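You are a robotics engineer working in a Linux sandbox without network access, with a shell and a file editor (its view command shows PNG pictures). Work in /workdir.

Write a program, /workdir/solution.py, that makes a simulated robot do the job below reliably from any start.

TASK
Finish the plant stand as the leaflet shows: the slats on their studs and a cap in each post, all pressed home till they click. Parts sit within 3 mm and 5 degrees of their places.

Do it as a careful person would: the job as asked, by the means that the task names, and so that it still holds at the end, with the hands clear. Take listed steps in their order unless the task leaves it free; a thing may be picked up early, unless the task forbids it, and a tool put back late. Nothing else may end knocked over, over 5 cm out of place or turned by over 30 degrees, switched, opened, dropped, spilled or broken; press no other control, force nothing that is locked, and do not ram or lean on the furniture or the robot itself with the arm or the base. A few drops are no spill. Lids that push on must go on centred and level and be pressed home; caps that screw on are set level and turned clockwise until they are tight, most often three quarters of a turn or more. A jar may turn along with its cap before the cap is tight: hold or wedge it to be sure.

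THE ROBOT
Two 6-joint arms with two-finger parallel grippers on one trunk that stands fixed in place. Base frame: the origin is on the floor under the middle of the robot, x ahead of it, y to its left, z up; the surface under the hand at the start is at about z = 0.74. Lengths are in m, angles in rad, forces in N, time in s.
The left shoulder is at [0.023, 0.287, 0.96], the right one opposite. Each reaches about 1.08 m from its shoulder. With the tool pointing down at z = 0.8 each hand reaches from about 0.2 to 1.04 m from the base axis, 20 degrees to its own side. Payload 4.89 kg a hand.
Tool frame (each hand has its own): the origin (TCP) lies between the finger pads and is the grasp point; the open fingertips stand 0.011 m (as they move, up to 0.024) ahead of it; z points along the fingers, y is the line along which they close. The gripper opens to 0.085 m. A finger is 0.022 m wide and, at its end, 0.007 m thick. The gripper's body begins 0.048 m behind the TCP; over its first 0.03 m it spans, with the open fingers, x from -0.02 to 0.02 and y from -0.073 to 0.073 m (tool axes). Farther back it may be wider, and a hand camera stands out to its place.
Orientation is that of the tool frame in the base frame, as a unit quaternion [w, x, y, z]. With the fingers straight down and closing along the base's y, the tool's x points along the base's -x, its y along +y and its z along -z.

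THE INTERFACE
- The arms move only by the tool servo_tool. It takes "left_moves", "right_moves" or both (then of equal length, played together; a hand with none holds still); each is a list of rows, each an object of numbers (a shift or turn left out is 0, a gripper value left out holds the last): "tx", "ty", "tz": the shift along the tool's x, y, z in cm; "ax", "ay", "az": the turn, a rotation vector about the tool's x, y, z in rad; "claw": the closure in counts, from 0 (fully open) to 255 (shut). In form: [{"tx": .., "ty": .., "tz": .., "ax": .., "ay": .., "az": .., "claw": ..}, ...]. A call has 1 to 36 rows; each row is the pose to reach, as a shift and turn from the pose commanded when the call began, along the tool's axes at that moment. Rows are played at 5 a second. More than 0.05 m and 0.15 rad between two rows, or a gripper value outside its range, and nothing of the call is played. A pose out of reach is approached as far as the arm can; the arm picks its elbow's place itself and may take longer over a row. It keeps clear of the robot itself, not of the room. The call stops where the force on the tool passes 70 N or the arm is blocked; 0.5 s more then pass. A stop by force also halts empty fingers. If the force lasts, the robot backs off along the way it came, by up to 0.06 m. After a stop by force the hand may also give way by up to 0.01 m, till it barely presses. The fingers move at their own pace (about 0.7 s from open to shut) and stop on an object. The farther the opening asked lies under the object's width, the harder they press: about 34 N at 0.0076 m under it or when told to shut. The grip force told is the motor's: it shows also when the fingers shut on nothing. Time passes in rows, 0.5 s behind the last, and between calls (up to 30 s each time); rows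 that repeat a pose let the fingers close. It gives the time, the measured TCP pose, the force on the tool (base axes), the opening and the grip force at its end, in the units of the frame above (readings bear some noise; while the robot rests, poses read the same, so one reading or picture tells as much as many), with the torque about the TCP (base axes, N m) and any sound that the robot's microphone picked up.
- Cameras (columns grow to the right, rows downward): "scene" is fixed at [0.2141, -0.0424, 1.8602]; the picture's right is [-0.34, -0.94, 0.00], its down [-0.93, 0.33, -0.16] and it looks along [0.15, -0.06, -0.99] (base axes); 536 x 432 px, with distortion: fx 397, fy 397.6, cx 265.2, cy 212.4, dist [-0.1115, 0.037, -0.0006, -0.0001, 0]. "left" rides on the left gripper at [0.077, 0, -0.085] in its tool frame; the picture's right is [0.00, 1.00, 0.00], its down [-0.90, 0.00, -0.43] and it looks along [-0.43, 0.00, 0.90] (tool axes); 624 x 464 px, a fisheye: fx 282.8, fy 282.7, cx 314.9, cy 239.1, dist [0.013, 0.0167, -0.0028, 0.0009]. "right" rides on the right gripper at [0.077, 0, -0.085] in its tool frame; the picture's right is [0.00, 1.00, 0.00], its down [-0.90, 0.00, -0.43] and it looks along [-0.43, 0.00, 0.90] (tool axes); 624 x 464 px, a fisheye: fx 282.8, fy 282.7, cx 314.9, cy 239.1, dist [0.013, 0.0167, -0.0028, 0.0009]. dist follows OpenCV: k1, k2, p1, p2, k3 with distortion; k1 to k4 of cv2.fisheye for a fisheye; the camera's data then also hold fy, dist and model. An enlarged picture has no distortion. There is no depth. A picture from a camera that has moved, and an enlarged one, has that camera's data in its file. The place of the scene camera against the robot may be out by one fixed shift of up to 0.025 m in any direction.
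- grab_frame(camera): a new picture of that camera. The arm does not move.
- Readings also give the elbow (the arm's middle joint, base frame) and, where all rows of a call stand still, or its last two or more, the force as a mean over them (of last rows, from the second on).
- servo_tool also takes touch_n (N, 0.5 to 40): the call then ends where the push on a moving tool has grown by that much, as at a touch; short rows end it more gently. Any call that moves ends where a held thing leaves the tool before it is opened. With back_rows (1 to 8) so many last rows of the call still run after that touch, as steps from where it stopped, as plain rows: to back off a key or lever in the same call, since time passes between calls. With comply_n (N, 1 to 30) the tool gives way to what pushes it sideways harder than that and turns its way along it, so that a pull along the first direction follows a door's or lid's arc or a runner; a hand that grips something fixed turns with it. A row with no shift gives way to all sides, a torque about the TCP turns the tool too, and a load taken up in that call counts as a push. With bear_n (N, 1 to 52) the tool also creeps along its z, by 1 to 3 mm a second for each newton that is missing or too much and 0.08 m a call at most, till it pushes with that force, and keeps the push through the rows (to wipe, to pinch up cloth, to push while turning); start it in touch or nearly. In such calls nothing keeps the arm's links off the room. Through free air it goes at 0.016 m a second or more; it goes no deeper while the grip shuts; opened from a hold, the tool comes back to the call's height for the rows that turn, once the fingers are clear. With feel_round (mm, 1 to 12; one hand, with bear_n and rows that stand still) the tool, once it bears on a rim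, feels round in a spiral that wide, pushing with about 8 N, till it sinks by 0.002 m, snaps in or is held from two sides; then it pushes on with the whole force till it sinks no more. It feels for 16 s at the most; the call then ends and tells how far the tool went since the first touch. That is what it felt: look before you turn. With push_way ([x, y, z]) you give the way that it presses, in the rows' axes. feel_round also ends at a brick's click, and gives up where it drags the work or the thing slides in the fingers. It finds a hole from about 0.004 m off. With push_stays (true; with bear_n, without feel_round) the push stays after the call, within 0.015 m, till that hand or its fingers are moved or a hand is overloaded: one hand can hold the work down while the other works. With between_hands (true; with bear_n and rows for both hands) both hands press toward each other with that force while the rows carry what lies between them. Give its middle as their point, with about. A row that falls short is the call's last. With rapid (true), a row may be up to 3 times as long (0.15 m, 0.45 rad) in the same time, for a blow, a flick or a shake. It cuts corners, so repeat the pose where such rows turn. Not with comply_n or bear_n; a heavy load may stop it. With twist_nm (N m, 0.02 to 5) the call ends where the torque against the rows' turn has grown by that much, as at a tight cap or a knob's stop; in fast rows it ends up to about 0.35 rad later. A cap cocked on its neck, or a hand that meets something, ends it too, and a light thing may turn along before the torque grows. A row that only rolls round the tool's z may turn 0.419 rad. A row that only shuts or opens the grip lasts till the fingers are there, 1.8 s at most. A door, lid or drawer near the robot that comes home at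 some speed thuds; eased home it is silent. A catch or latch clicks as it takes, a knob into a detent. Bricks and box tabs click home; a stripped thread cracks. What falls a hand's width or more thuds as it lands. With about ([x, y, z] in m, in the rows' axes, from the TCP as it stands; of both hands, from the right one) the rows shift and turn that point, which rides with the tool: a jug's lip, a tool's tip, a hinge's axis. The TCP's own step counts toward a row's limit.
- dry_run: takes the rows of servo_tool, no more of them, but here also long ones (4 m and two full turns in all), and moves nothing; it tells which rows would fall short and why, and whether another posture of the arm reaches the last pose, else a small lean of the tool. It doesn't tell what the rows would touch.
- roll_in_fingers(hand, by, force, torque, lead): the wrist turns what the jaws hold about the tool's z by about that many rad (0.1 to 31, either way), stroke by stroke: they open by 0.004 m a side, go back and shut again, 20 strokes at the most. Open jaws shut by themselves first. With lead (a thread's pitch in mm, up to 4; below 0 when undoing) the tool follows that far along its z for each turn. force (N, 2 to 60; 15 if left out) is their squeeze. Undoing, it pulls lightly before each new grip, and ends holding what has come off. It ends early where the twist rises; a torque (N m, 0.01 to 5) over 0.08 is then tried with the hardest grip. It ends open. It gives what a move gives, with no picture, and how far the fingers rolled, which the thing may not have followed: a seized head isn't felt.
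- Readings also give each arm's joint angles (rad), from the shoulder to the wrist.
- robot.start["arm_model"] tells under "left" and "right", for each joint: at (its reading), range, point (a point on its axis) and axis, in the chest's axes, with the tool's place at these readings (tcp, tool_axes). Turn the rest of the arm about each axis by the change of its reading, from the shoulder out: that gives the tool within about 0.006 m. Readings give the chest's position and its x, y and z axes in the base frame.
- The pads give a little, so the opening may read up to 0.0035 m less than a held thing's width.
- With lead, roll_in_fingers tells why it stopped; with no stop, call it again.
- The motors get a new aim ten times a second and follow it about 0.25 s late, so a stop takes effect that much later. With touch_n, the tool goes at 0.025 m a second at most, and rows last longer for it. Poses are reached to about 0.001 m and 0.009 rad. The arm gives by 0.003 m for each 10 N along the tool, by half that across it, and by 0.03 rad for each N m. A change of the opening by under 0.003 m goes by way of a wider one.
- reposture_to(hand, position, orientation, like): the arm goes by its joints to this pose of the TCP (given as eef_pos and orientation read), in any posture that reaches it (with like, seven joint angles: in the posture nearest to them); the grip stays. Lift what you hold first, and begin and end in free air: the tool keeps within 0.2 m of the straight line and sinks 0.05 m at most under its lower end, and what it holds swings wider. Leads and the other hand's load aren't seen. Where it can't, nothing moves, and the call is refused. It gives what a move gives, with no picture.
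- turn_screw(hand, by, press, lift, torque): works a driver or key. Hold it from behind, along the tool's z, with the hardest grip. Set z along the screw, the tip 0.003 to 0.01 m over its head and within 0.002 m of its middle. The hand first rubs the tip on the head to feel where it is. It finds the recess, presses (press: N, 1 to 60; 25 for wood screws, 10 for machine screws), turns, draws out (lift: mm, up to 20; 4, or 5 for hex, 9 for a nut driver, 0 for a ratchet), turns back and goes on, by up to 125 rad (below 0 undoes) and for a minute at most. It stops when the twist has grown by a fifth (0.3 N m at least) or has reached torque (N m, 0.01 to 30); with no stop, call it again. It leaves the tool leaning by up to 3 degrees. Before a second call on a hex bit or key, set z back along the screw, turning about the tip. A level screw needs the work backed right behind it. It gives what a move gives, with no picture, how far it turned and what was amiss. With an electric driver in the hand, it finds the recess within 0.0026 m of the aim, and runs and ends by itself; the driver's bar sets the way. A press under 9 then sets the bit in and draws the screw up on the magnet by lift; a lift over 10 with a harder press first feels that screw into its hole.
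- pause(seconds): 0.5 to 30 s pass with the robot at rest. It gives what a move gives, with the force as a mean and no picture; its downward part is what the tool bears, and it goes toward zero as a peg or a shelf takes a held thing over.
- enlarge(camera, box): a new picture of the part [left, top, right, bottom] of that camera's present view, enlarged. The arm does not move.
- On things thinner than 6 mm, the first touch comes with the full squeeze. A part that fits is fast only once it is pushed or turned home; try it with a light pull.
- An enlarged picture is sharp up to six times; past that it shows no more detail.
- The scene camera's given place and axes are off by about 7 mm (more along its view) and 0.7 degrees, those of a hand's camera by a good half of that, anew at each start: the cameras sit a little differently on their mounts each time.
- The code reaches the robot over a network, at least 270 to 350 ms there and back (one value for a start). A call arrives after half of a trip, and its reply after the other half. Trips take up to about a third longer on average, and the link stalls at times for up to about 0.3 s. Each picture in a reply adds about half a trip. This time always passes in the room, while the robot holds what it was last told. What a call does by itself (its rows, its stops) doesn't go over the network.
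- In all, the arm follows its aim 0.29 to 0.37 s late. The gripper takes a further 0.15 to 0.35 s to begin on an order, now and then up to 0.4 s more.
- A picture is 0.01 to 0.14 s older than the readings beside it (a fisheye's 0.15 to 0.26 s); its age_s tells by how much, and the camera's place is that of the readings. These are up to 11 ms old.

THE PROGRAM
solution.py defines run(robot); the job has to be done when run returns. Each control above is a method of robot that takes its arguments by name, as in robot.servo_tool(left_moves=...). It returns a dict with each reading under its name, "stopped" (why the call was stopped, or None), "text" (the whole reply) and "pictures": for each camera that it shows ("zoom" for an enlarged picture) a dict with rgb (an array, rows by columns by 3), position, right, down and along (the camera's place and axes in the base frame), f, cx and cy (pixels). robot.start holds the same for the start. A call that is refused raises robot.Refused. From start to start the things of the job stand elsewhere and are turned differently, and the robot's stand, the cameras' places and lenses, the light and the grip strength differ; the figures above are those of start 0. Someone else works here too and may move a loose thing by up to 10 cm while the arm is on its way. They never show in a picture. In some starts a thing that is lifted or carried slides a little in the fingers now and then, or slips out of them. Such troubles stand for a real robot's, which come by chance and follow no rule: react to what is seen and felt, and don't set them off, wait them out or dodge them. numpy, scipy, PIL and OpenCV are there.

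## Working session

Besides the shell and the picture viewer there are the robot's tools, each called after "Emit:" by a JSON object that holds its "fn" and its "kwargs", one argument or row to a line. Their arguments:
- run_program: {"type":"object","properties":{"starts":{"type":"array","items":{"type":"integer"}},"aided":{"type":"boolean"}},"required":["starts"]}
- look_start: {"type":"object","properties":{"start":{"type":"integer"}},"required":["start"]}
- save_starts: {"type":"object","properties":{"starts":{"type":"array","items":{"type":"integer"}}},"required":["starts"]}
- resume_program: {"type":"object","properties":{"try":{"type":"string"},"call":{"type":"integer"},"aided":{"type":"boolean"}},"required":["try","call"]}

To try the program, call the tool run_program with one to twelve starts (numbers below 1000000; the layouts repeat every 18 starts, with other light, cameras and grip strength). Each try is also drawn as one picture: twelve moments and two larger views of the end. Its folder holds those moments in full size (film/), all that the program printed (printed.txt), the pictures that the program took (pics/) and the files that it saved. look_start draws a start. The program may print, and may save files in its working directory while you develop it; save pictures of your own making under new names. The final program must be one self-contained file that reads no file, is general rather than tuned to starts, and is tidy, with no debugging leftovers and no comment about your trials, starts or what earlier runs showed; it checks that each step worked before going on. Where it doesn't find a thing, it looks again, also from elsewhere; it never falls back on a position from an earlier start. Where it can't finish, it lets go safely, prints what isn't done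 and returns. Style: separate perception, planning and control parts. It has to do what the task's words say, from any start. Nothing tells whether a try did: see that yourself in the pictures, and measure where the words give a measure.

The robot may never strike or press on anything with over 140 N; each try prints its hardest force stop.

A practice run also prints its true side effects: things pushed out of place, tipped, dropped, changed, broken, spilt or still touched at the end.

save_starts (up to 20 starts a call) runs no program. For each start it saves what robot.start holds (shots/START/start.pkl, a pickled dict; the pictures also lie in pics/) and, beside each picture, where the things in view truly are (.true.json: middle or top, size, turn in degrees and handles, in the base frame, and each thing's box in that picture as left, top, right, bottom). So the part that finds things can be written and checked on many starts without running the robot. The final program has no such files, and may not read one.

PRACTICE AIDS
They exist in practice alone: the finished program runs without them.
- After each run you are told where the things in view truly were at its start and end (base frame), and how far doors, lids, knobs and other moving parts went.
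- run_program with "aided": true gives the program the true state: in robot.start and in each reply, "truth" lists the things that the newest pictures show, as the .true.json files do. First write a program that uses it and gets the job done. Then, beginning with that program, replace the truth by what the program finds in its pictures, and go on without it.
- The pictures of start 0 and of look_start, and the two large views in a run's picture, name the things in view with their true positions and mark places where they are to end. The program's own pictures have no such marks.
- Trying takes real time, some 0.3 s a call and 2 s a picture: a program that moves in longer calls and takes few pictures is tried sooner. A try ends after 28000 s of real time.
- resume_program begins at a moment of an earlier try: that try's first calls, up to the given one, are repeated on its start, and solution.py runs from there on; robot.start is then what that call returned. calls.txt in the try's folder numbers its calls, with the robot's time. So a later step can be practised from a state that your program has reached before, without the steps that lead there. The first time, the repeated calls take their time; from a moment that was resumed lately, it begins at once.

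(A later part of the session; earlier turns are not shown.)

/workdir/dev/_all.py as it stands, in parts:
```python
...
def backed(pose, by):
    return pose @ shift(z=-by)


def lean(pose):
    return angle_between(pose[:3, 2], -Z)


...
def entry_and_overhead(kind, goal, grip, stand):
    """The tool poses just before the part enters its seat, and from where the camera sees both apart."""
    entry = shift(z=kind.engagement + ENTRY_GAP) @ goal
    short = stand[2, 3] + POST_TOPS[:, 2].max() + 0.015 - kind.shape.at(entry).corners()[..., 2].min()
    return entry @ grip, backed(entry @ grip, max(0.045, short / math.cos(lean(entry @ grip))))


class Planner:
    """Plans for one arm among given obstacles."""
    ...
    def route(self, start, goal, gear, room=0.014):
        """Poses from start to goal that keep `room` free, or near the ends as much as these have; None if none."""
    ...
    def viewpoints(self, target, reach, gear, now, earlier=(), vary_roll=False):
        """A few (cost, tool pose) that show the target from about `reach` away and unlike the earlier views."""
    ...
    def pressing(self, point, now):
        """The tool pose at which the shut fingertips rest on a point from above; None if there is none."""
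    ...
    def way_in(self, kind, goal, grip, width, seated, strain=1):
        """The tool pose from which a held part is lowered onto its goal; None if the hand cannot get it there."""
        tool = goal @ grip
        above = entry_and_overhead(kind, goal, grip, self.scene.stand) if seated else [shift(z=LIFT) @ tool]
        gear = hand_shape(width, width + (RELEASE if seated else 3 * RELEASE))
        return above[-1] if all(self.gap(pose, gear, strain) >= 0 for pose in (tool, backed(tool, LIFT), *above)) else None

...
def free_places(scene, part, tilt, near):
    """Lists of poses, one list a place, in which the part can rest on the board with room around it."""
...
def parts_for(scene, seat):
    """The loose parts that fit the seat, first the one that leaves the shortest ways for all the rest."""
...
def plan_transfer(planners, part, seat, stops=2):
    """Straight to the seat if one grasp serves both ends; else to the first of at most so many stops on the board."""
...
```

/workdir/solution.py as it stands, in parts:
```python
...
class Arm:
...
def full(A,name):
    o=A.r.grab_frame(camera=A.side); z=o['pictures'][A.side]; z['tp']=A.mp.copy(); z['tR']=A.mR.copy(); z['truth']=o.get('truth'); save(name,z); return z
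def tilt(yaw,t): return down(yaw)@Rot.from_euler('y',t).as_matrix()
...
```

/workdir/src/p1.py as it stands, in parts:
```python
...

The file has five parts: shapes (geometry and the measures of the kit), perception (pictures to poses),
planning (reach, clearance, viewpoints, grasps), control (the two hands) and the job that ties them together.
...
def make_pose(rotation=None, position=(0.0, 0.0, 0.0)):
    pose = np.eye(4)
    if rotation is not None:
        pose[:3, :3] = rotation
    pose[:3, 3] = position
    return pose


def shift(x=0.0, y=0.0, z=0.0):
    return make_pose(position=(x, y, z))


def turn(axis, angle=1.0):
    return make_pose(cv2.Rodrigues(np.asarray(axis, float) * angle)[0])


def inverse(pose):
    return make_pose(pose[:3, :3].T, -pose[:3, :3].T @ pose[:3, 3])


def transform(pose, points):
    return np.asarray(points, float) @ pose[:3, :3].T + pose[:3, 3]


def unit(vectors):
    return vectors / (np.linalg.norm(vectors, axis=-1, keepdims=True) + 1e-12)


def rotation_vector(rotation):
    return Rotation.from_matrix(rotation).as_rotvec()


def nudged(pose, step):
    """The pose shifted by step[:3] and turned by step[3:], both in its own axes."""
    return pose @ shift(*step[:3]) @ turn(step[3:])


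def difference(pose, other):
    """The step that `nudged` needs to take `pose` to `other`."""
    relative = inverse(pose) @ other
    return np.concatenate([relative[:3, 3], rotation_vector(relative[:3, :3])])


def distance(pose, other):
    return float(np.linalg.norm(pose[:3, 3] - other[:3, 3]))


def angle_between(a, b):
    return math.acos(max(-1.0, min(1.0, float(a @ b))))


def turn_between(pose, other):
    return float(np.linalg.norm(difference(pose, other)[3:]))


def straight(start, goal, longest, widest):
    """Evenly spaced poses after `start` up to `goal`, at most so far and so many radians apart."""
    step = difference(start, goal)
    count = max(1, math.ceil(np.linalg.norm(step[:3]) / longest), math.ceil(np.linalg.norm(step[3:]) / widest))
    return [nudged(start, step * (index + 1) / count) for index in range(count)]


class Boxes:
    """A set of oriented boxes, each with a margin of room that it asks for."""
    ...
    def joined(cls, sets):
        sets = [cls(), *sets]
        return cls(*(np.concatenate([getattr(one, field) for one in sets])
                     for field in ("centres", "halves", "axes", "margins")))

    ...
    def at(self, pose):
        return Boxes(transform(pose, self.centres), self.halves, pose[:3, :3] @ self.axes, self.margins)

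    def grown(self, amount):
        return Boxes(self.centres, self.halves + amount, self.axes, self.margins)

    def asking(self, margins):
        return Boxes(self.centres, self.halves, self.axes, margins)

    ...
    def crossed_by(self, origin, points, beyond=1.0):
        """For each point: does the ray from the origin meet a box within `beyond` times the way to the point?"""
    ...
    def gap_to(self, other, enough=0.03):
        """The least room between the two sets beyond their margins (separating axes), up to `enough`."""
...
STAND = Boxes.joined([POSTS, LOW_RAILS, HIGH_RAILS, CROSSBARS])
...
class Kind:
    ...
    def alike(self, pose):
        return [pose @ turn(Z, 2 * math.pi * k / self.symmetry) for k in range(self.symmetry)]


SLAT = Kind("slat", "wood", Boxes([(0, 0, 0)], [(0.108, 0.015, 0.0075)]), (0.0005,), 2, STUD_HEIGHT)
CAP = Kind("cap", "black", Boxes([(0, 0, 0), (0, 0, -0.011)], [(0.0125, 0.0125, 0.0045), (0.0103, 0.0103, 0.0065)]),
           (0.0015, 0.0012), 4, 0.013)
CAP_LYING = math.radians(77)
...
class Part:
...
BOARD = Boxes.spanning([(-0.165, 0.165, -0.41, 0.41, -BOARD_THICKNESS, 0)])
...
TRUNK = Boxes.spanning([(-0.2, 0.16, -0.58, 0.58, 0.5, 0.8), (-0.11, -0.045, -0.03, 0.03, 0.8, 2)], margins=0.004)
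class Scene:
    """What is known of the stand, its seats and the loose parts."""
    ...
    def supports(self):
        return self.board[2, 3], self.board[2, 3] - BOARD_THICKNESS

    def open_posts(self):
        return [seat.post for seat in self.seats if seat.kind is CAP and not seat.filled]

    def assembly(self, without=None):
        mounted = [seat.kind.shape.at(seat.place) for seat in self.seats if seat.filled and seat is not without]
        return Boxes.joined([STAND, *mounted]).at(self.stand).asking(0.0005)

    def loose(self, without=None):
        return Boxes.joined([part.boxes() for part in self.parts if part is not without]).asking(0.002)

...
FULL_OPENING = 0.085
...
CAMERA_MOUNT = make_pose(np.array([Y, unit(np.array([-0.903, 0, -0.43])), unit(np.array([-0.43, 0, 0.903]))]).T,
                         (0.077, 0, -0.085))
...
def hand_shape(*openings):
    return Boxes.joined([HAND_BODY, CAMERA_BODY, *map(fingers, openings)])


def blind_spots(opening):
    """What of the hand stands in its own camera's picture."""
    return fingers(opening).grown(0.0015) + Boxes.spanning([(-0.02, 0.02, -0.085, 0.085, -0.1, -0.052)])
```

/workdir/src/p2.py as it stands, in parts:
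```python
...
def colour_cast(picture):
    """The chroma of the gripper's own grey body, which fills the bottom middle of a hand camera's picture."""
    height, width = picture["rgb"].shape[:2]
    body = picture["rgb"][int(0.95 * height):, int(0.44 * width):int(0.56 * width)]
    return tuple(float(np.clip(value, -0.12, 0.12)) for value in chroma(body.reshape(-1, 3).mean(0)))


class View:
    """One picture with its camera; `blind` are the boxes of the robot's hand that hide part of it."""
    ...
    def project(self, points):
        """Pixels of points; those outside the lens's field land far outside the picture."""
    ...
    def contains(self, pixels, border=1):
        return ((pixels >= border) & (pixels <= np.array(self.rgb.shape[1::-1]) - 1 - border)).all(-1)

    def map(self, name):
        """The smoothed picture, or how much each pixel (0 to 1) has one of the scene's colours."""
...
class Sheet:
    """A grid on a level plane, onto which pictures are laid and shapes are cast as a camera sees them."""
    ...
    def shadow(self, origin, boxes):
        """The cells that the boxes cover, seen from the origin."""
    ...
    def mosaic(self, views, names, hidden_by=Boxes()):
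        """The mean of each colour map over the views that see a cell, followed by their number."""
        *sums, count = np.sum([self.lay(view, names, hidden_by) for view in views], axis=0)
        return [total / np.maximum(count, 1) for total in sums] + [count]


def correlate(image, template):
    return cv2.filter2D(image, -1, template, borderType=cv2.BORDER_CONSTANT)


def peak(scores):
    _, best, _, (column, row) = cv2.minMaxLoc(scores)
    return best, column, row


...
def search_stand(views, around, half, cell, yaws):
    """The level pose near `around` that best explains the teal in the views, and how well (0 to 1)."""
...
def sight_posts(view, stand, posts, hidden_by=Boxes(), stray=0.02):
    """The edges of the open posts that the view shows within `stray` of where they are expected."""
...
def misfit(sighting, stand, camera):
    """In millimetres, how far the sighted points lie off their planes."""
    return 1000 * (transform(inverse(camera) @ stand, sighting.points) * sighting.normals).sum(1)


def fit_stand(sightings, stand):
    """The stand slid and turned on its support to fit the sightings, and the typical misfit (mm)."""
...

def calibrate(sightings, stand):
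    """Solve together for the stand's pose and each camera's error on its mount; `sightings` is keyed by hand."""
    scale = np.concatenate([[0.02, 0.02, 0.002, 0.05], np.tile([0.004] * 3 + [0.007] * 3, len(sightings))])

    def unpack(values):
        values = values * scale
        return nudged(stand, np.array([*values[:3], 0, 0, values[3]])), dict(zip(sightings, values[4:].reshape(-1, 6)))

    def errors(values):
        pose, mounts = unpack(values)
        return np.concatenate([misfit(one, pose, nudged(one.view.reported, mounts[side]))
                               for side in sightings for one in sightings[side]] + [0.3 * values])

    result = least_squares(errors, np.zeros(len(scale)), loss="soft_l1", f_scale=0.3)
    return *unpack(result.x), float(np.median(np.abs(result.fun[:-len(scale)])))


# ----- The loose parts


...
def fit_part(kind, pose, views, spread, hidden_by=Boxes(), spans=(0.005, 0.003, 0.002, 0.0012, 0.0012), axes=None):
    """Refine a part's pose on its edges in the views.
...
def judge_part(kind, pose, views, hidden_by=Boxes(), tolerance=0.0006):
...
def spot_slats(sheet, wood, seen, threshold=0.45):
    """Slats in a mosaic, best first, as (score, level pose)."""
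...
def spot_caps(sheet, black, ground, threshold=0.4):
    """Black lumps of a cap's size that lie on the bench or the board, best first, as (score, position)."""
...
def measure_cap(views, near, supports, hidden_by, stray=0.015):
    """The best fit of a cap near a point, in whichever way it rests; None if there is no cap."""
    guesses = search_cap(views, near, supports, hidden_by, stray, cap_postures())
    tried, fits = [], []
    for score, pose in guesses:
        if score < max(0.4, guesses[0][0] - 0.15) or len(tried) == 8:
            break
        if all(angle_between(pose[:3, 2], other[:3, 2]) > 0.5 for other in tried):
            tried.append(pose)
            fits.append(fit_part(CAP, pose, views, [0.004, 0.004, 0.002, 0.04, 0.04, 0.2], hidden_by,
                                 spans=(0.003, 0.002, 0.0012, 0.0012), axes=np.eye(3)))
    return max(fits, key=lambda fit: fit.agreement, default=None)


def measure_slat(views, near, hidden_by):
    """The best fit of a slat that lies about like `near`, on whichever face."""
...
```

```bash
cd /workdir; python3 - <<'E'
s=open('src/p2.py').read()
s=s.replace('''# ----- The loose parts
''','''def relocate_stand(scene, views, hidden_by=Boxes()):
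    """Correct the stand's pose by the open posts in the views; tells how many of them were seen."""
    sightings = [sighting for view in views for sighting in
                 sight_posts(view, scene.stand, scene.open_posts(), hidden_by + scene.mounted(), stray=0.012)]
    if not sightings:
        return 0
    stand, typical = fit_stand(sightings, scene.stand)
    if typical > 0.4:
        return 0
    scene.stand = stand
    return len({sighting.post for sighting in sightings})


def find_board(views, stand):
    """The pose of the parts board that the stand is on."""
    sheet = Sheet(stand, 0.36, 0.6, 0.003)
    board, wood, bench, _ = sheet.mosaic(views, ["board", "wood", "bench"], STAND.at(stand))
    evidence = (board + 0.1 * wood - bench).astype(np.float32)
    stencil = Sheet(np.eye(4), 0.25, 0.45, sheet.cell)
    (_, column, row), yaw = max((peak(correlate(evidence, stencil.shadow(100 * Z, BOARD.at(turn(Z, yaw))))), yaw)
                                for yaw in np.radians(np.arange(-10, 10.1, 0.5)))
    return make_pose(stand[:3, :3], sheet.point(column, row)) @ turn(Z, yaw)


# ----- The loose parts
''')
s=s.replace("[0.004, 0.004, 0.002, 0.04, 0.04, 0.2]","[0.004, 0.004, 0.001, 0.004, 0.004, 0.2]")
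s+='''

def measure_part(scene, kind, near, views, itself=None):
    """The fit of a loose part about at `near` in the closest views; None if they do not bear it out."""
    point, hidden_by = near[:3, 3], scene.assembly() + scene.loose(without=itself)
    views = [view for view in views if view.contains(view.project(point), border=-40 if kind is SLAT else 8)
             and (kind is SLAT or not (view.blind + hidden_by).crossed_by(view.origin, point[None])[0])]
    views = sorted(views, key=lambda view: np.linalg.norm(view.origin - point) / view.focal[0])[:3]
    if not views:
        return None
    fit = measure_slat(views, near, hidden_by) if kind is SLAT else measure_cap(views, point, scene.supports(), hidden_by)
    return fit if fit and fit.agreement > 0.55 and fit.edges >= 30 else None


def update_parts(scene, views, centre, half_x, half_y):
    """In a region of the bench: measure the known parts anew, forget those that are gone and add new ones."""
    sheet = Sheet(make_pose(scene.board[:3, :3], (*centre[:2], scene.board[2, 3] + 0.006)), half_x, half_y, 0.002)
    for part in sorted(scene.parts, key=lambda part: distance(part.pose, sheet.pose)):
        if (np.abs(transform(inverse(sheet.pose), part.pose[:3, 3])[:2]) < (half_x, half_y)).all():
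            fit = measure_part(scene, part.kind, part.pose, views, part)
            if fit:
                part.pose = fit.pose
            elif judge_part(part.kind, part.pose, views, scene.assembly() + scene.loose(without=part)).edges >= 30:
                scene.parts.remove(part)
    wood, black, board, bench, seen = sheet.mosaic(views, ["wood", "black", "board", "bench"],
                                                   (scene.assembly() + scene.loose()).grown(0.004))
    guesses = [(SLAT, pose) for _, pose in spot_slats(sheet, wood, seen)]
    guesses += [(CAP, shift(*point)) for _, point in spot_caps(sheet, black, board + bench + wood)]
    for kind, pose in guesses:
        fit = measure_part(scene, kind, pose, views)
        if fit and kind.shape.at(fit.pose).gap_to(scene.loose() + TRUNK) > -0.006:
            scene.parts.append(Part(kind, fit.pose))


def measure_held(kind, expected, tool, view):
    """The fit of a part in the fingers, where it may have slid along the pads and turned between them."""
    spread = [0.004, 0.0007, 0.002 if kind is SLAT else 0.0007, 0.005, 0.1 if kind is SLAT else 0.02, 0.005]
    best = fit_part(kind, expected, [view], spread, axes=tool[:3, :3], spans=(0.003, 0.002, 0.0012, 0.0008, 0.0008))
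    return best
'''
open('src/p2.py','w').write(s)
s=open('src/p1.py').read()
i=s.index('    def assembly('); j=s.index('    def loose(')
s=s[:i]+'''    def mounted(self, without=None):
        return Boxes.joined([seat.kind.shape.at(self.stand @ seat.place) for seat in self.seats
                             if seat.filled and seat is not without])

    def assembly(self, without=None):
        return (STAND.at(self.stand) + self.mounted(without)).asking(0.0005)

'''+s[j:]
open('src/p1.py','w').write(s)
E
cat > src/p4.py <<'E'


# =====================================================================================================
# Control
# =====================================================================================================

LONGEST_ROW, WIDEST_ROW = 0.047, 0.14
TOUCH = 5.0


class Setback(Exception):
    """A step has not worked."""


class Link:
    """The calls to the robot, with its latest readings and all that it has heard."""

    def __init__(self, robot):
        self.robot, self.readings, self.sounds = robot, dict(robot.start), []

    def call(self, name, **arguments):
        try:
            reply = getattr(self.robot, name)(**arguments)
        except self.robot.Refused as refusal:
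            raise Setback(f"the robot refused a call ({refusal})") from refusal
        self.readings.update(reply)
        self.sounds += [line for line in reply["text"].splitlines() if line.startswith("heard")]
        return reply

    def heard(self, word, since):
        return any(word in sound for sound in self.sounds[since:])


@dataclass
class Load:
    part: Part
    grip: np.ndarray     # the tool's pose in the part's axes
    width: float

    def boxes(self):
        return self.part.kind.shape.at(inverse(self.grip))


class Hand:
    """One arm with its gripper and camera."""

    def __init__(self, link, side):
        self.link, self.side = link, side
        start = link.robot.start
        self.arm = Arm(start["arm_model"][side], make_pose(np.array(start["chest axes"]).T, start["chest position"]))
        self.cast, self.mount_error, self.bias = colour_cast(start["pictures"][side]), np.zeros(6), np.zeros(3)
        self.load = None
        self.first_view = self._view(start["pictures"][side])

    @property
    def pose(self):
        """The tool's pose, brought into line with the place that its camera reports."""
        w, *vector = self.link.readings[f"{self.side}_orientation"]
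        return make_pose(Rotation.from_quat([*vector, w]).as_matrix(),
                         self.link.readings[f"{self.side}_eef_pos"] + self.bias)

    @property
    def opening(self):
        return self.link.readings[f"{self.side}_width"]

    def holds(self):
        return self.load is not None and -0.005 < self.opening - self.load.width < 0.003

    def gear(self, opening=None):
        """The boxes that ride on the tool, also while the fingers go to a new opening."""
        shape = hand_shape(self.opening, self.opening if opening is None else opening)
        return shape + self.load.boxes() if self.load else shape

    # ----- Moves

    def _play(self, poses, opening=None, **options):
        """Play one row for each pose; gives the reason if the call was stopped."""
        now, rows = self.pose, []
        for pose in poses:
            values = difference(now, pose) * (100, 100, 100, 1, 1, 1)
            rows.append(dict(zip(("tx", "ty", "tz", "ax", "ay", "az"), values.tolist())))
            if opening is not None:
                rows[-1]["claw"] = round(255 * (1 - opening / FULL_OPENING))
        stopped = self.link.call("servo_tool", **{f"{self.side}_moves": rows}, **options)["stopped"]
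        if self.load and not self.holds():
            raise Setback(f"the {self.load.part.kind.name} has left the fingers")
        return stopped

    def follow(self, path, opening=None):
        """Go through the poses, one a row, in calls that each start from the measured pose."""
        while path:
            stretch, path = path[:18], path[18:]
            rows = [row for before, after in itertools.pairwise([self.pose, *stretch, stretch[-1]])
                    for row in straight(before, after, LONGEST_ROW, WIDEST_ROW)]
            stopped = self._play(rows, opening)
            if stopped:
                raise Setback(f"the {self.side} arm was {stopped}")
            if distance(self.pose, stretch[-1]) > 0.03 or turn_between(self.pose, stretch[-1]) > 0.1:
                raise Setback(f"the {self.side} arm fell short of its way")

    def move(self, goal, step=0.015, opening=None):
        self.follow(straight(self.pose, goal, step, 0.08), opening)

    def settle(self, goal, tolerance):
        """Correct the tool's pose until it reads the goal."""
        for _ in range(4):
            if distance(self.pose, goal) < tolerance and turn_between(self.pose, goal) < 10 * tolerance:
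                return
            self.move(goal)
        if distance(self.pose, goal) > 0.003:
            raise Setback(f"the {self.side} arm does not get to its pose")

    def feel(self, goal, force=TOUCH, step=0.003):
        """Go slowly toward the goal until the tool pushes with this force; gives the way that is left."""
        way = goal[:3, 3] - self.pose[:3, 3]
        step = max(step, np.linalg.norm(way) / 34)
        self._play(straight(self.pose, goal, step, 0.02) + [goal], touch_n=force)
        return float((goal[:3, 3] - self.pose[:3, 3]) @ unit(way))

    def set_opening(self, opening):
        for _ in range(2):
            self._play([self.pose] * 2, opening)
            if opening == 0 or abs(self.opening - opening) < 0.002:
                return

    def let_go(self, spare):
        width, self.load = self.opening, None
        self.set_opening(min(FULL_OPENING, width + spare))

    # ----- Pictures

    def _view(self, picture):
        return View(picture, self.mount_error, self.cast, blind_spots(self.opening).at(self.pose))

    def picture(self, around=None):
        """A new view: the whole picture, or an enlargement that takes in these points."""
        if around is None:
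            picture = self.link.call("grab_frame", camera=self.side)["pictures"][self.side]
        else:
            lens, size = self.first_view, np.array(self.first_view.rgb.shape[1::-1])
            pixels = lens.project(transform(lens.pose @ inverse(self.pose @ CAMERA_MOUNT), around))
            pixels = np.clip(pixels[pixels[:, 0] > -999], 0, size)
            half = np.clip(np.ptp(pixels, axis=0).max() / 2 + 8, 45, 200)
            middle = np.clip((pixels.min(0) + pixels.max(0)) / 2, half, size - half)
            box = [int(value) for value in (*middle - half, *middle + half)]
            picture = self.link.call("enlarge", camera=self.side, box=box)["pictures"]["zoom"]
        self.bias = self.bias + 0.5 * (View(picture).reported @ inverse(CAMERA_MOUNT) - self.pose)[:3, 3]
        return self._view(picture)
E
cat > src/p5.py <<'E'


# =====================================================================================================
# The job
# =====================================================================================================

ATTEMPTS = 10
PUSH_IN = 16.0
PRESSES = (20.0, 30.0, 40.0)
SEARCH_STEPS = [(0, 0), (0, 0), (1.5, 0), (-1.5, 0), (0, 1.5), (0, -1.5), (3, 0), (-3, 0)]


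def ring(centre, radius):
    return centre + radius * np.array([X, Y, -X, -Y])


class Job:
    def __init__(self, robot):
        self.link = Link(robot)
        self.hands = {side: Hand(self.link, side) for side in ("left", "right")}
        self.scene, self.active = None, self.hands["left"]

    # ----- Getting about

    def other(self, hand):
        return self.hands["left" if hand.side == "right" else "right"]

    def planner(self, hand, without=None, beside=None):
        """A planner for one hand, with the other one parked or else at the pose `beside`."""
        arm = self.other(hand).arm
        obstacles = self.scene.obstacles(without) + arm.shape(arm.parking if beside is None else beside)
        return Planner(hand.side, hand.arm, self.scene, obstacles)

    def park(self, hand):
        if distance(hand.pose, hand.arm.parking) > 0.02:
            self.go(hand, hand.arm.parking)

    def go(self, hand, goal, opening=None):
        path = self.planner(hand, beside=self.other(hand).pose).route(hand.pose, goal, hand.gear(opening))
        if path is None:
            raise Setback(f"there is no free way for the {hand.side} hand")
        self.active = hand
        hand.follow(path, opening)

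    def travel(self, hand, goal, opening=None):
        self.park(self.other(hand))
        self.go(hand, goal, opening)

    # ----- Looking

    def look(self, target, reach, radius=None, earlier=(), hand=None, vary_roll=False):
        """Take a picture of the target from a new place, with this hand or the one that suits best."""
        options = []
        for one in [hand] if hand else self.hands.values():
            opening = None if one.load else FULL_OPENING
            places = self.planner(one).viewpoints(target, reach, one.gear(opening), one.pose, earlier, vary_roll)
            options += [(cost + 0.25 * (one is not self.active), one, pose, opening) for cost, pose in places]
        for _, one, pose, opening in sorted(options, key=lambda option: option[0])[:12]:
            if self.planner(one).route(one.pose, pose, one.gear(opening)):
                self.travel(one, pose, opening)
                return one.picture(None if radius is None else ring(target, radius))
        raise Setback("there is no place to look from")

    def look_twice(self, target, reach, radius=None, hand=None):
        first = self.look(target, reach, radius, hand=hand)
        return [first, self.look(target, reach, radius, [first], hand)]

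    def find_stand(self):
        """Find the stand in the first pictures, or else in more pictures from high above the bench."""
        views = [View(self.link.robot.start["pictures"]["scene"])] + [hand.first_view for hand in self.hands.values()]
        for x, y in (0.45, 0.3), (0.65, 0.3), (0.45, 0.45), (None, None):
            stand, score = find_stand(views)
            if score > 0.45:
                self.scene = Scene(stand)
                return
            if x:
                for hand, way in zip(self.hands.values(), (1, -1)):
                    hand.move(shift(x, way * y, 1.15) @ FINGERS_DOWN, step=0.04)
                views = [hand.picture() for hand in self.hands.values()]
                views.append(View(self.link.call("grab_frame", camera="scene")["pictures"]["scene"]))
        raise Setback("the stand is not to be seen")

    def find_stand_again(self, hand):
        """Find the stand near where it was, with one hand's camera; gives the views."""
        scene = self.scene
        views = self.look_twice(transform(scene.stand, 0.1 * Z), 0.36, hand=hand)
        for half, cell, yaws in (0.15, 0.005, np.arange(-45, 46, 3)), (0.015, 0.002, np.arange(-3, 3.1, 0.5)):
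            stand, score = search_stand(views, scene.stand, half, cell, np.radians(yaws))
            if score < 0.35:
                raise Setback("the stand is not to be seen")
            scene.stand = stand
        return views

    def calibrate(self, hand):
        """Measure how the hand's camera sits on its mount, by the stand's posts; gives the views."""
        scene = self.scene
        for _ in range(3):
            views = self.find_stand_again(hand)
            near = math.copysign(0.085, transform(inverse(scene.stand), hand.arm.shoulder)[1])
            for y, reach in (near, 0.2), (near, 0.28), (near, 0.2), (-near, 0.24), (0, 0.2):
                views.append(self.look(transform(scene.stand, (0, y, 0.125)), reach, 0.14, views, hand, vary_roll=True))
            for stray in 0.025, 0.006:
                found = [sight_posts(view, scene.stand, scene.open_posts(), stray=stray) for view in views]
                if sum(map(bool, found)) < 6:
                    break
                scene.stand, hand.mount_error, typical = calibrate(sum(found, []), scene.stand)
                for view in views:
                    view.pose = nudged(view.reported, hand.mount_error)
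            else:
                if typical < 0.3:
                    return views
        raise Setback(f"the {hand.side} camera's pictures do not agree")

    def survey(self, targets):
        """Look over the board and the bench around it; `targets` are in the board's axes."""
        views = []
        for x, y in targets:
            views += self.look_twice(transform(self.scene.board, (x, y, 0)), 0.32)
        return views

    def get_bearings(self):
        self.find_stand()
        scene, views = self.scene, []
        for hand in self.hands.values():
            views += self.calibrate(hand)
        scene.board = scene.stand
        views += self.survey([(-0.08, -0.33), (-0.17, 0), (-0.08, 0.33)])
        scene.board = find_board(views, scene.stand)
        update_parts(scene, views, scene.board[:3, 3], 0.3, 0.6)

    def search_again(self, attempt):
        x = (-0.05, -0.18, 0.06)[attempt % 3]
        views = self.survey([(x, y) for y in (0.42, 0.14, -0.14, -0.42)])
        update_parts(self.scene, views, self.scene.board[:3, 3], 0.4, 0.7)

    def inspect(self, part):
        """Measure a part and what lies around it from close by; tells whether it was about where it was thought."""
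        target = part.pose[:3, 3].copy()
        views = self.look_twice(target, *((0.24, 0.15) if part.kind is SLAT else (0.19, 0.11)))
        update_parts(self.scene, views, target, 0.16, 0.16)
        return part in self.scene.parts and np.linalg.norm(part.pose[:3, 3] - target) < 0.02

    # ----- Handling a part

    def pick(self, hand, plan):
        part, grasp, scene = plan.part, plan.grasp, self.scene
        self.travel(hand, backed(part.pose @ grasp.tool, APPROACH), plan.opening)
        view = hand.picture(None if part.kind is SLAT else ring(part.pose[:3, 3], 0.035))
        fit = fit_part(part.kind, part.pose, [view], [0.003, 0.003, 0.0001, 0.001, 0.001, 0.03],
                       scene.assembly() + scene.loose(without=part), spans=(0.002, 0.0012, 0.0012), axes=np.eye(3))
        if fit.agreement < 0.45 or distance(fit.pose, part.pose) > 0.004:
            raise Setback(f"the {part.kind.name} is no longer where it was")
        part.pose = fit.pose
        tool = part.pose @ grasp.tool
        hand.settle(backed(tool, APPROACH), 0.001)
        if hand.feel(tool, step=0.004) > 0.0025:
            raise Setback(f"the fingers met something on their way to the {part.kind.name}")
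        hand.set_opening(0)
        off = difference(tool, hand.pose)
        hand.load = Load(part, grasp.tool @ shift(off[0], 0, off[2]) @ turn(Y, off[4]), grasp.width)
        if not hand.holds():
            hand.load = None
            hand.set_opening(plan.opening)
            raise Setback(f"the fingers did not shut squarely on the {part.kind.name}")
        scene.parts.remove(part)
        hand.move(shift(z=LIFT) @ hand.pose, step=0.008)

    def put_down(self, hand, goal):
        load = hand.load
        self.travel(hand, shift(z=LIFT) @ goal @ load.grip)
        hand.settle(shift(z=LIFT) @ goal @ load.grip, 0.001)
        hand.feel(shift(z=-0.002) @ goal @ load.grip, force=3, step=0.002)
        load.part.pose = hand.pose @ inverse(load.grip)
        self.scene.parts.append(load.part)
        hand.let_go(3 * RELEASE)
        hand.move(backed(hand.pose, LIFT), step=0.008)

    def aim(self, hand, seat, goal):
        """Hold the part over its seat and measure both in one picture; gives the part's pose at home."""
        scene, load = self.scene, hand.load

        def home():
            return min(seat.kind.alike(scene.stand @ seat.place), key=lambda pose: turn_between(pose, goal))

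        for _ in range(3):
            overhead = entry_and_overhead(seat.kind, home(), load.grip, scene.stand)[1]
            self.travel(hand, overhead)
            held = hand.pose @ inverse(load.grip)
            view = hand.picture(None if seat.kind is SLAT else np.vstack([ring(held[:3, 3], 0.018),
                                                                          ring(home()[:3, 3], 0.024)]))
            fit = measure_held(seat.kind, hand.pose @ inverse(load.grip), hand.pose, view)
            if fit.agreement < 0.4:
                raise Setback(f"the {seat.kind.name} cannot be made out in the fingers")
            load.grip = inverse(fit.pose) @ hand.pose
            in_view = load.boxes().at(hand.pose).grown(0.001)
            if relocate_stand(scene, [view], in_view) < (2 if seat.kind is SLAT else 1):
                if not relocate_stand(scene, self.find_stand_again(hand)):
                    raise Setback("the stand's posts are not to be seen")
            elif distance(entry_and_overhead(seat.kind, home(), load.grip, scene.stand)[1], overhead) < 0.012:
                return home()
        raise Setback(f"the seat of {seat.name} cannot be made out")

    def insert(self, hand, seat, goal):
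        """Lower the held part into its seat, push it in and let go."""
        load = hand.load
        for step in SEARCH_STEPS:
            goal = self.aim(hand, seat, goal)
            if self.planner(hand).way_in(seat.kind, shift(z=0.004) @ goal, load.grip, load.width, True, math.inf) is None:
                raise Setback(f"the {seat.kind.name} cannot be set in as it is held")
            aside = hand.pose[:3, :2] @ step / 1000 * (1, 1, 0)
            entry = entry_and_overhead(seat.kind, shift(*aside) @ goal, load.grip, self.scene.stand)[0]
            hand.move(shift(z=0.003) @ entry, step=0.01)
            hand.settle(entry, 0.0004)
            since, tool = len(self.link.sounds), shift(*aside) @ goal @ load.grip
            short = hand.feel(tool, step=0.002)
            if short < 0.006:
                if not self.link.heard("snap", since):
                    hand.feel(shift(z=-short - 0.006) @ hand.pose, force=PUSH_IN, step=0.0015)
                short = hand.pose[2, 3] - tool[2, 3]
            if short < 0.004 or self.link.heard("snap", since):
                hand.let_go(RELEASE)
                seat.filled = True
                hand.move(shift(z=0.016) @ backed(hand.pose, 0.008), step=0.005)
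                seat.clicked = self.link.heard("snap", since) and not self.link.heard("pop", since)
                return
            hand.move(shift(z=seat.kind.engagement + 0.005 - short) @ hand.pose, step=0.004)
        raise Setback(f"{seat.name} does not go in")

    def press(self, seat):
        """Press a part home with the shut fingertips, harder until it has clicked, and check its height by touch."""
        top = transform(self.scene.stand @ seat.place, seat.kind.top * Z)
        for hand in self.active, self.other(self.active):
            pose = self.planner(hand).pressing(top, hand.pose)
            if pose is not None:
                break
        else:
            raise Setback(f"{seat.name} cannot be reached to press it")
        self.travel(hand, shift(z=0.02) @ pose, opening=0)
        hand.set_opening(0)
        hand.settle(shift(z=0.02) @ pose, 0.001)
        since = len(self.link.sounds)
        hand.feel(shift(z=0.002) @ pose, step=0.004)
        for force in PRESSES:
            hand.feel(shift(z=pose[2, 3] - hand.pose[2, 3] - 0.008 - force / 2000) @ hand.pose, force, step=0.002)
            height = hand.pose[2, 3] - pose[2, 3]
            seat.clicked |= self.link.heard("snap", since)
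            if seat.clicked or height < -0.004:
                break
        hand.move(shift(z=0.02) @ pose, step=0.008)
        if abs(height) > 0.003:
            seat.filled = seat.clicked = False
            self.scene.parts.append(Part(seat.kind, shift(z=max(0.0, height)) @ self.scene.stand @ seat.place))
            raise Setback(f"{seat.name} stands {1000 * height:.0f} mm off its height")

    # ----- After a setback

    def recover(self):
        """Get the hand empty and off whatever it is near."""
        hand, scene = self.active, self.scene
        if hand.load and not hand.holds():
            load, hand.load = hand.load, None
            below = hand.pose @ inverse(load.grip)
            below[2, 3] = scene.board[2, 3] + 0.01
            load.part.pose = below
            scene.parts.append(load.part)
        if self.planner(hand).gap(hand.pose, hand.gear()) < 0.012:
            hand.move(shift(z=0.008) @ backed(hand.pose, 0.025), step=0.006)
        if hand.load:
            self.set_aside(hand)

    def set_aside(self, hand):
        load, planner = hand.load, self.planner(hand)
        tilts = [np.eye(4)] + (CAP.alike(turn(Y, CAP_LYING)) if load.part.kind is CAP else [])
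        for tilt in sorted(tilts, key=lambda tilt: lean(tilt @ load.grip))[:2]:
            for goal in itertools.chain(*free_places(self.scene, load.part, tilt, hand.pose)):
                above = planner.way_in(load.part.kind, goal, load.grip, load.width, False)
                if above is not None and planner.route(hand.pose, above, hand.gear()):
                    return self.put_down(hand, goal)
        raise Setback(f"there is no place to lay the {load.part.kind.name} down")

    # ----- The steps of the leaflet

    def advance(self, seat, attempt):
        """Bring one part a move nearer to the seat."""
        scene = self.scene
        if not parts_for(scene, seat):
            self.search_again(attempt)
        for part in parts_for(scene, seat)[:1]:
            if not self.inspect(part):
                return
            plan = plan_transfer([self.planner(hand, without=part) for hand in self.hands.values()], part, seat)
            part.failures += 1
            if plan is None:
                raise Setback(f"there is no way to take that {part.kind.name}")
            hand = self.hands[plan.side]
            self.pick(hand, plan)
            if plan.seat:
                self.insert(hand, seat, plan.goal)
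                self.press(seat)
            else:
                self.put_down(hand, plan.goal)
                part.failures -= 2

    def fill(self, seat):
        for attempt in range(ATTEMPTS):
            try:
                self.advance(seat, attempt)
            except Setback as setback:
                print(f"{seat.name}: {setback}")
                self.recover()
            if seat.filled:
                return

    def finish(self):
        self.get_bearings()
        for seat in self.scene.seats:
            self.fill(seat)
        for hand in self.active, self.other(self.active):
            self.park(hand)


def run(robot):
    job = Job(robot)
    job.finish()
    print([(seat.name, seat.filled, seat.clicked) for seat in job.scene.seats if not seat.clicked])
E
python3 - <<'E'
s=open('/workdir/src/p2.py').read()
i=s.index('def calibrate('); j=s.index('def relocate_stand')
s=s[:i]+'''def calibrate(sightings, stand):
    """Solve together for the stand's pose and the camera's error on its mount; also gives the typical misfit (mm)."""
    scale = np.array([0.02, 0.02, 0.001, 0.05] + [0.004] * 3 + [0.007] * 3)

    def unpack(values):
        values = values * scale
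        return nudged(stand, np.array([*values[:3], 0, 0, values[3]])), values[4:]

    def errors(values):
        pose, mount = unpack(values)
        return np.concatenate([misfit(one, pose, nudged(one.view.reported, mount)) for one in sightings] + [0.3 * values])

    result = least_squares(errors, np.zeros(len(scale)), loss="soft_l1", f_scale=0.3)
    return *unpack(result.x), float(np.median(np.abs(result.fun[:-len(scale)])))


'''+s[j:]
open('/workdir/src/p2.py','w').write(s)
E
cat > dev/hook.py <<'E'


# ===== development hook (not part of the final program)
import pickle as _pickle, time as _time, traceback as _tb
np.set_printoptions(precision=1, suppress=True, linewidth=200)
_LOG = []
_REC = []
_T0 = _time.time()
def _say(*a):
    _LOG.append(' '.join(str(x) for x in a))
def _pack(r):
    r = dict(r)
    if r.get('pictures'):
        r['pictures'] = {k: {**v, 'rgb': cv2.imencode('.png', v['rgb'])[1]} for k, v in r['pictures'].items()}
    return r
_TRUTH = {'things': []}
_call = Link.call
def _c(self, name, **a):
    try:
        r = _call(self, name, **a)
    except Setback as e:
        _REC.append((name, a, str(e))); raise
    _REC.append((name, a, _pack(r)))
    if r.get('truth'): _TRUTH['things'] = r['truth']
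    ex = [l for l in r['text'].splitlines() if not l.startswith(('clock', 'left_', 'right_', 'chest', 'truth')) and 'as much as was asked' not in l]
    if name == 'servo_tool' and ex: _say('      #%d' % len(_REC), r['clock'], ex)
    return r
Link.call = _c
def _err(name, pose, off=0.0):
    c = transform(pose, (0, 0, off)); T = [t for t in _TRUTH['things'] if name in t['name']]
    if not T: return ''
    t = min(T, key=lambda t: np.linalg.norm(t['centre'] - c))
    return 'err%s yaw%.0f/%.0f tilt%.0f/%.0f' % ((c - t['centre']) * 1000, np.degrees(np.arctan2(pose[1, 0], pose[0, 0])), t['yaw'], np.degrees(angle_between(pose[:3, 2], Z)), t['tilt'])
def _perr(kind, pose): return _err(kind.name, pose, -0.0065 if kind is CAP else 0)
def _wrap(owner, name, after):
    f = owner[name] if isinstance(owner, dict) else getattr(owner, name)
    def g(*a, **k):
        t = _time.time(); r = f(*a, **k); m = after(r, *a, **k)
        if m is not None: _say('#%d %s' % (len(_REC), name), m, '(%.0fs)' % (_time.time() - t) if _time.time() - t > 3 and isinstance(owner, dict) else '')
        return r
    if isinstance(owner, dict): owner[name] = g
    else: setattr(owner, name, g)
_G = globals()
_wrap(_G, 'find_stand', lambda r, *a: '%.2f %s' % (r[1], r[0][:2, 3] * 1000))
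_wrap(_G, 'calibrate', lambda r, s, st: 'n%d mount%s typ%.2f z%.1f %s' % (len(s), r[1] * 1000, r[2], r[0][2, 3] * 1000, _err('frame', r[0], .0735)))
_wrap(_G, 'find_board', lambda r, v, st: difference(st, r)[[0, 1, 5]] * 1000)
_wrap(_G, 'measure_part', lambda r, sc, kind, near, *a: '   %s %s %s' % (kind.name, near[:3, 3] * 1000, 'None' if r is None else 'ag%.2f/%.2f n%d %s z%.1f tilt%.0f %s' % (r.agreement, r.ring_agreement, r.edges, r.pose[:2, 3] * 1000, r.pose[2, 3] * 1000, np.degrees(angle_between(r.pose[:3, 2], Z)), _perr(kind, r.pose))))
_wrap(_G, 'update_parts', lambda r, sc, *a: '%d slats %d caps' % (sum(p.kind is SLAT for p in sc.parts), sum(p.kind is CAP for p in sc.parts)))
_wrap(_G, 'measure_held', lambda r, kind, exp, tool, view: 'ag%.2f/%.2f n%d d%s %s' % (r.agreement, r.ring_agreement, r.edges, np.r_[(r.pose - exp)[:3, 3] @ tool[:3, :3], rotation_vector(r.pose[:3, :3] @ exp[:3, :3].T) @ tool[:3, :3]] * 1000, _perr(kind, r.pose)))
_rs = relocate_stand
def relocate_stand(scene, views, hidden_by=Boxes()):
    b = scene.stand; n = _rs(scene, views, hidden_by)
    _say('#%d relocate n%d moved%s %s' % (len(_REC), n, difference(b, scene.stand)[[0, 1, 5]] * 1000, _err('frame', scene.stand, .0735))); return n
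_wrap(_G, 'plan_transfer', lambda r, P, part, seat, stops=2: None if stops < 2 else '=== %s ' % seat.name + ('None' if r is None else '%s %s lean%.0f/%.0f open%.0f cost%.2f' % (r.side, 'seat' if r.seat else 'stage%s' % (r.goal[:2, 3] * 1000), np.degrees(lean(part.pose @ r.grasp.tool)), np.degrees(lean(r.goal @ r.grasp.tool)), r.opening * 1000, r.cost)))
_wrap(Hand, 'feel', lambda r, h, goal, force=TOUCH, **k: '  F%g left%.1f off%s f%s' % (force, r * 1000, (h.pose - goal)[:3, 3] * 1000, np.array(h.link.readings[h.side + '_contact_force'])))
_wrap(Hand, 'settle', lambda r, h, goal, tol: '  off%s bias%s' % (difference(goal, h.pose) * 1000, h.bias * 1000) if tol < .0005 else None)
_wrap(Hand, 'set_opening', lambda r, h, w: '  %.1f -> %.1f f%s' % (w * 1000, h.opening * 1000, np.array(h.link.readings[h.side + '_contact_force'])) if w or h.opening > .002 else None)
_print = print
def print(*a):
    _say('!!', *a); _print('#%d' % len(_REC), *a)
_run = run
def run(robot):
    try:
        _run(robot)
    except Exception:
        _say(_tb.format_exc()); _print(_tb.format_exc()[-1500:])
    finally:
        if not getattr(robot, 'replay', False):
            open('log.txt', 'w').write('\n'.join(_LOG) + '\n')
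            _pickle.dump((_pack(robot.start), _REC), open('rec.pkl', 'wb'))
        _print('calls', len(_REC), 'real %.0fs' % (_time.time() - _T0))
E
cat > dev/build.sh <<'E'
#!/bin/bash
cd /workdir
if [ "$1" = final ]; then cat src/p?.py > solution.py; else cat src/p?.py dev/hook.py > solution.py; fi
python3 -c "import ast;ast.parse(open('solution.py').read())"; wc -l solution.py
E
chmod +x dev/build.sh; dev/build.sh; python3 -m pyflakes solution.py 2>/dev/null | head; python3 --version
```

```text
1748 solution.py
Python 3.13.15
```

Emit:
{"fn": "run_program", "kwargs": {
  "starts": [0],
  "aided": true
}}

```text
start 0: the program ran to its end; ended at 942 s after 410 calls; force stops 0; side effects: none; picture: runs/008_start0/film.png
truly, at the start (base frame, m): wooden slat middle [0.49, 0.235, 0.757], turned -90.0 degrees; wooden slat middle [0.49, 0.3, 0.757], turned -90.0 degrees; wooden slat middle [0.49, 0.365, 0.757], turned -90.0 degrees; wooden slat middle [0.49, -0.255, 0.757], turned -90.0 degrees; wooden slat middle [0.49, -0.32, 0.757], turned -90.0 degrees; wooden slat middle [0.49, -0.385, 0.757], turned -90.0 degrees; square tube cap middle [0.301, -0.04, 0.761], turned 174.0 degrees; square tube cap middle [0.308, 0.213, 0.761], turned 25.0 degrees; square tube cap middle [0.534, 0.419, 0.751], turned -169.0 degrees; square tube cap middle [0.318, -0.324, 0.761], turned 8.0 degrees; square tube cap middle [0.404, -0.435, 0.751], turned 116.0 degrees; square tube cap middle [0.341, -0.437, 0.751], turned 93.0 degrees; stand frame middle [0.48, -0.01, 0.823], turned -90.0 degrees; stand leaflet middle [0.773, 0.093, 0.873], turned -79.0 degrees; stand parts board middle [0.455, -0.01, 0.745], turned -90.0 degrees
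truly, at the end (base frame, m): wooden slat middle [0.479, 0.028, 0.822], turned -90.0 degrees; wooden slat middle [0.479, 0.075, 0.823], turned -90.0 degrees; wooden slat middle [0.479, 0.123, 0.822], turned -90.0 degrees; wooden slat middle [0.479, -0.048, 0.883], turned -90.0 degrees; wooden slat middle [0.48, -0.142, 0.883], turned -90.0 degrees; wooden slat middle [0.479, -0.095, 0.883], turned -89.0 degrees; square tube cap middle [0.384, -0.01, 0.895], turned -180.0 degrees; square tube cap middle [0.384, 0.16, 0.835], turned 0.0 degrees; square tube cap middle [0.574, 0.161, 0.835], turned -180.0 degrees; square tube cap middle [0.574, -0.009, 0.895], turned 0.0 degrees; square tube cap middle [0.575, -0.179, 0.895], turned -180.0 degrees; square tube cap middle [0.385, -0.18, 0.895], turned -180.0 degrees; red tape gun middle [0.464, 0.564, 0.769], turned 10.0 degrees
truly, parts that move: fittings carton back top flap turns from 90 (shut) to 0 (open) degrees: 0 at the start, 0 to 0 on the way, 0 at the end
#169 high slat 2: the slat is no longer where it was
#410 [('low slat 3', True, False)]
calls 410 real 942s
```

```bash
cd /workdir; ls runs/008_start0; du -sh runs/008_start0; cut -c1-200 runs/008_start0/log.txt | head -230
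```

```text
calls.txt
film
film.png
pics
printed.txt
solution.py
35M	runs/008_start0cut: runs/008_start0/log.txt: No such file or directory
```

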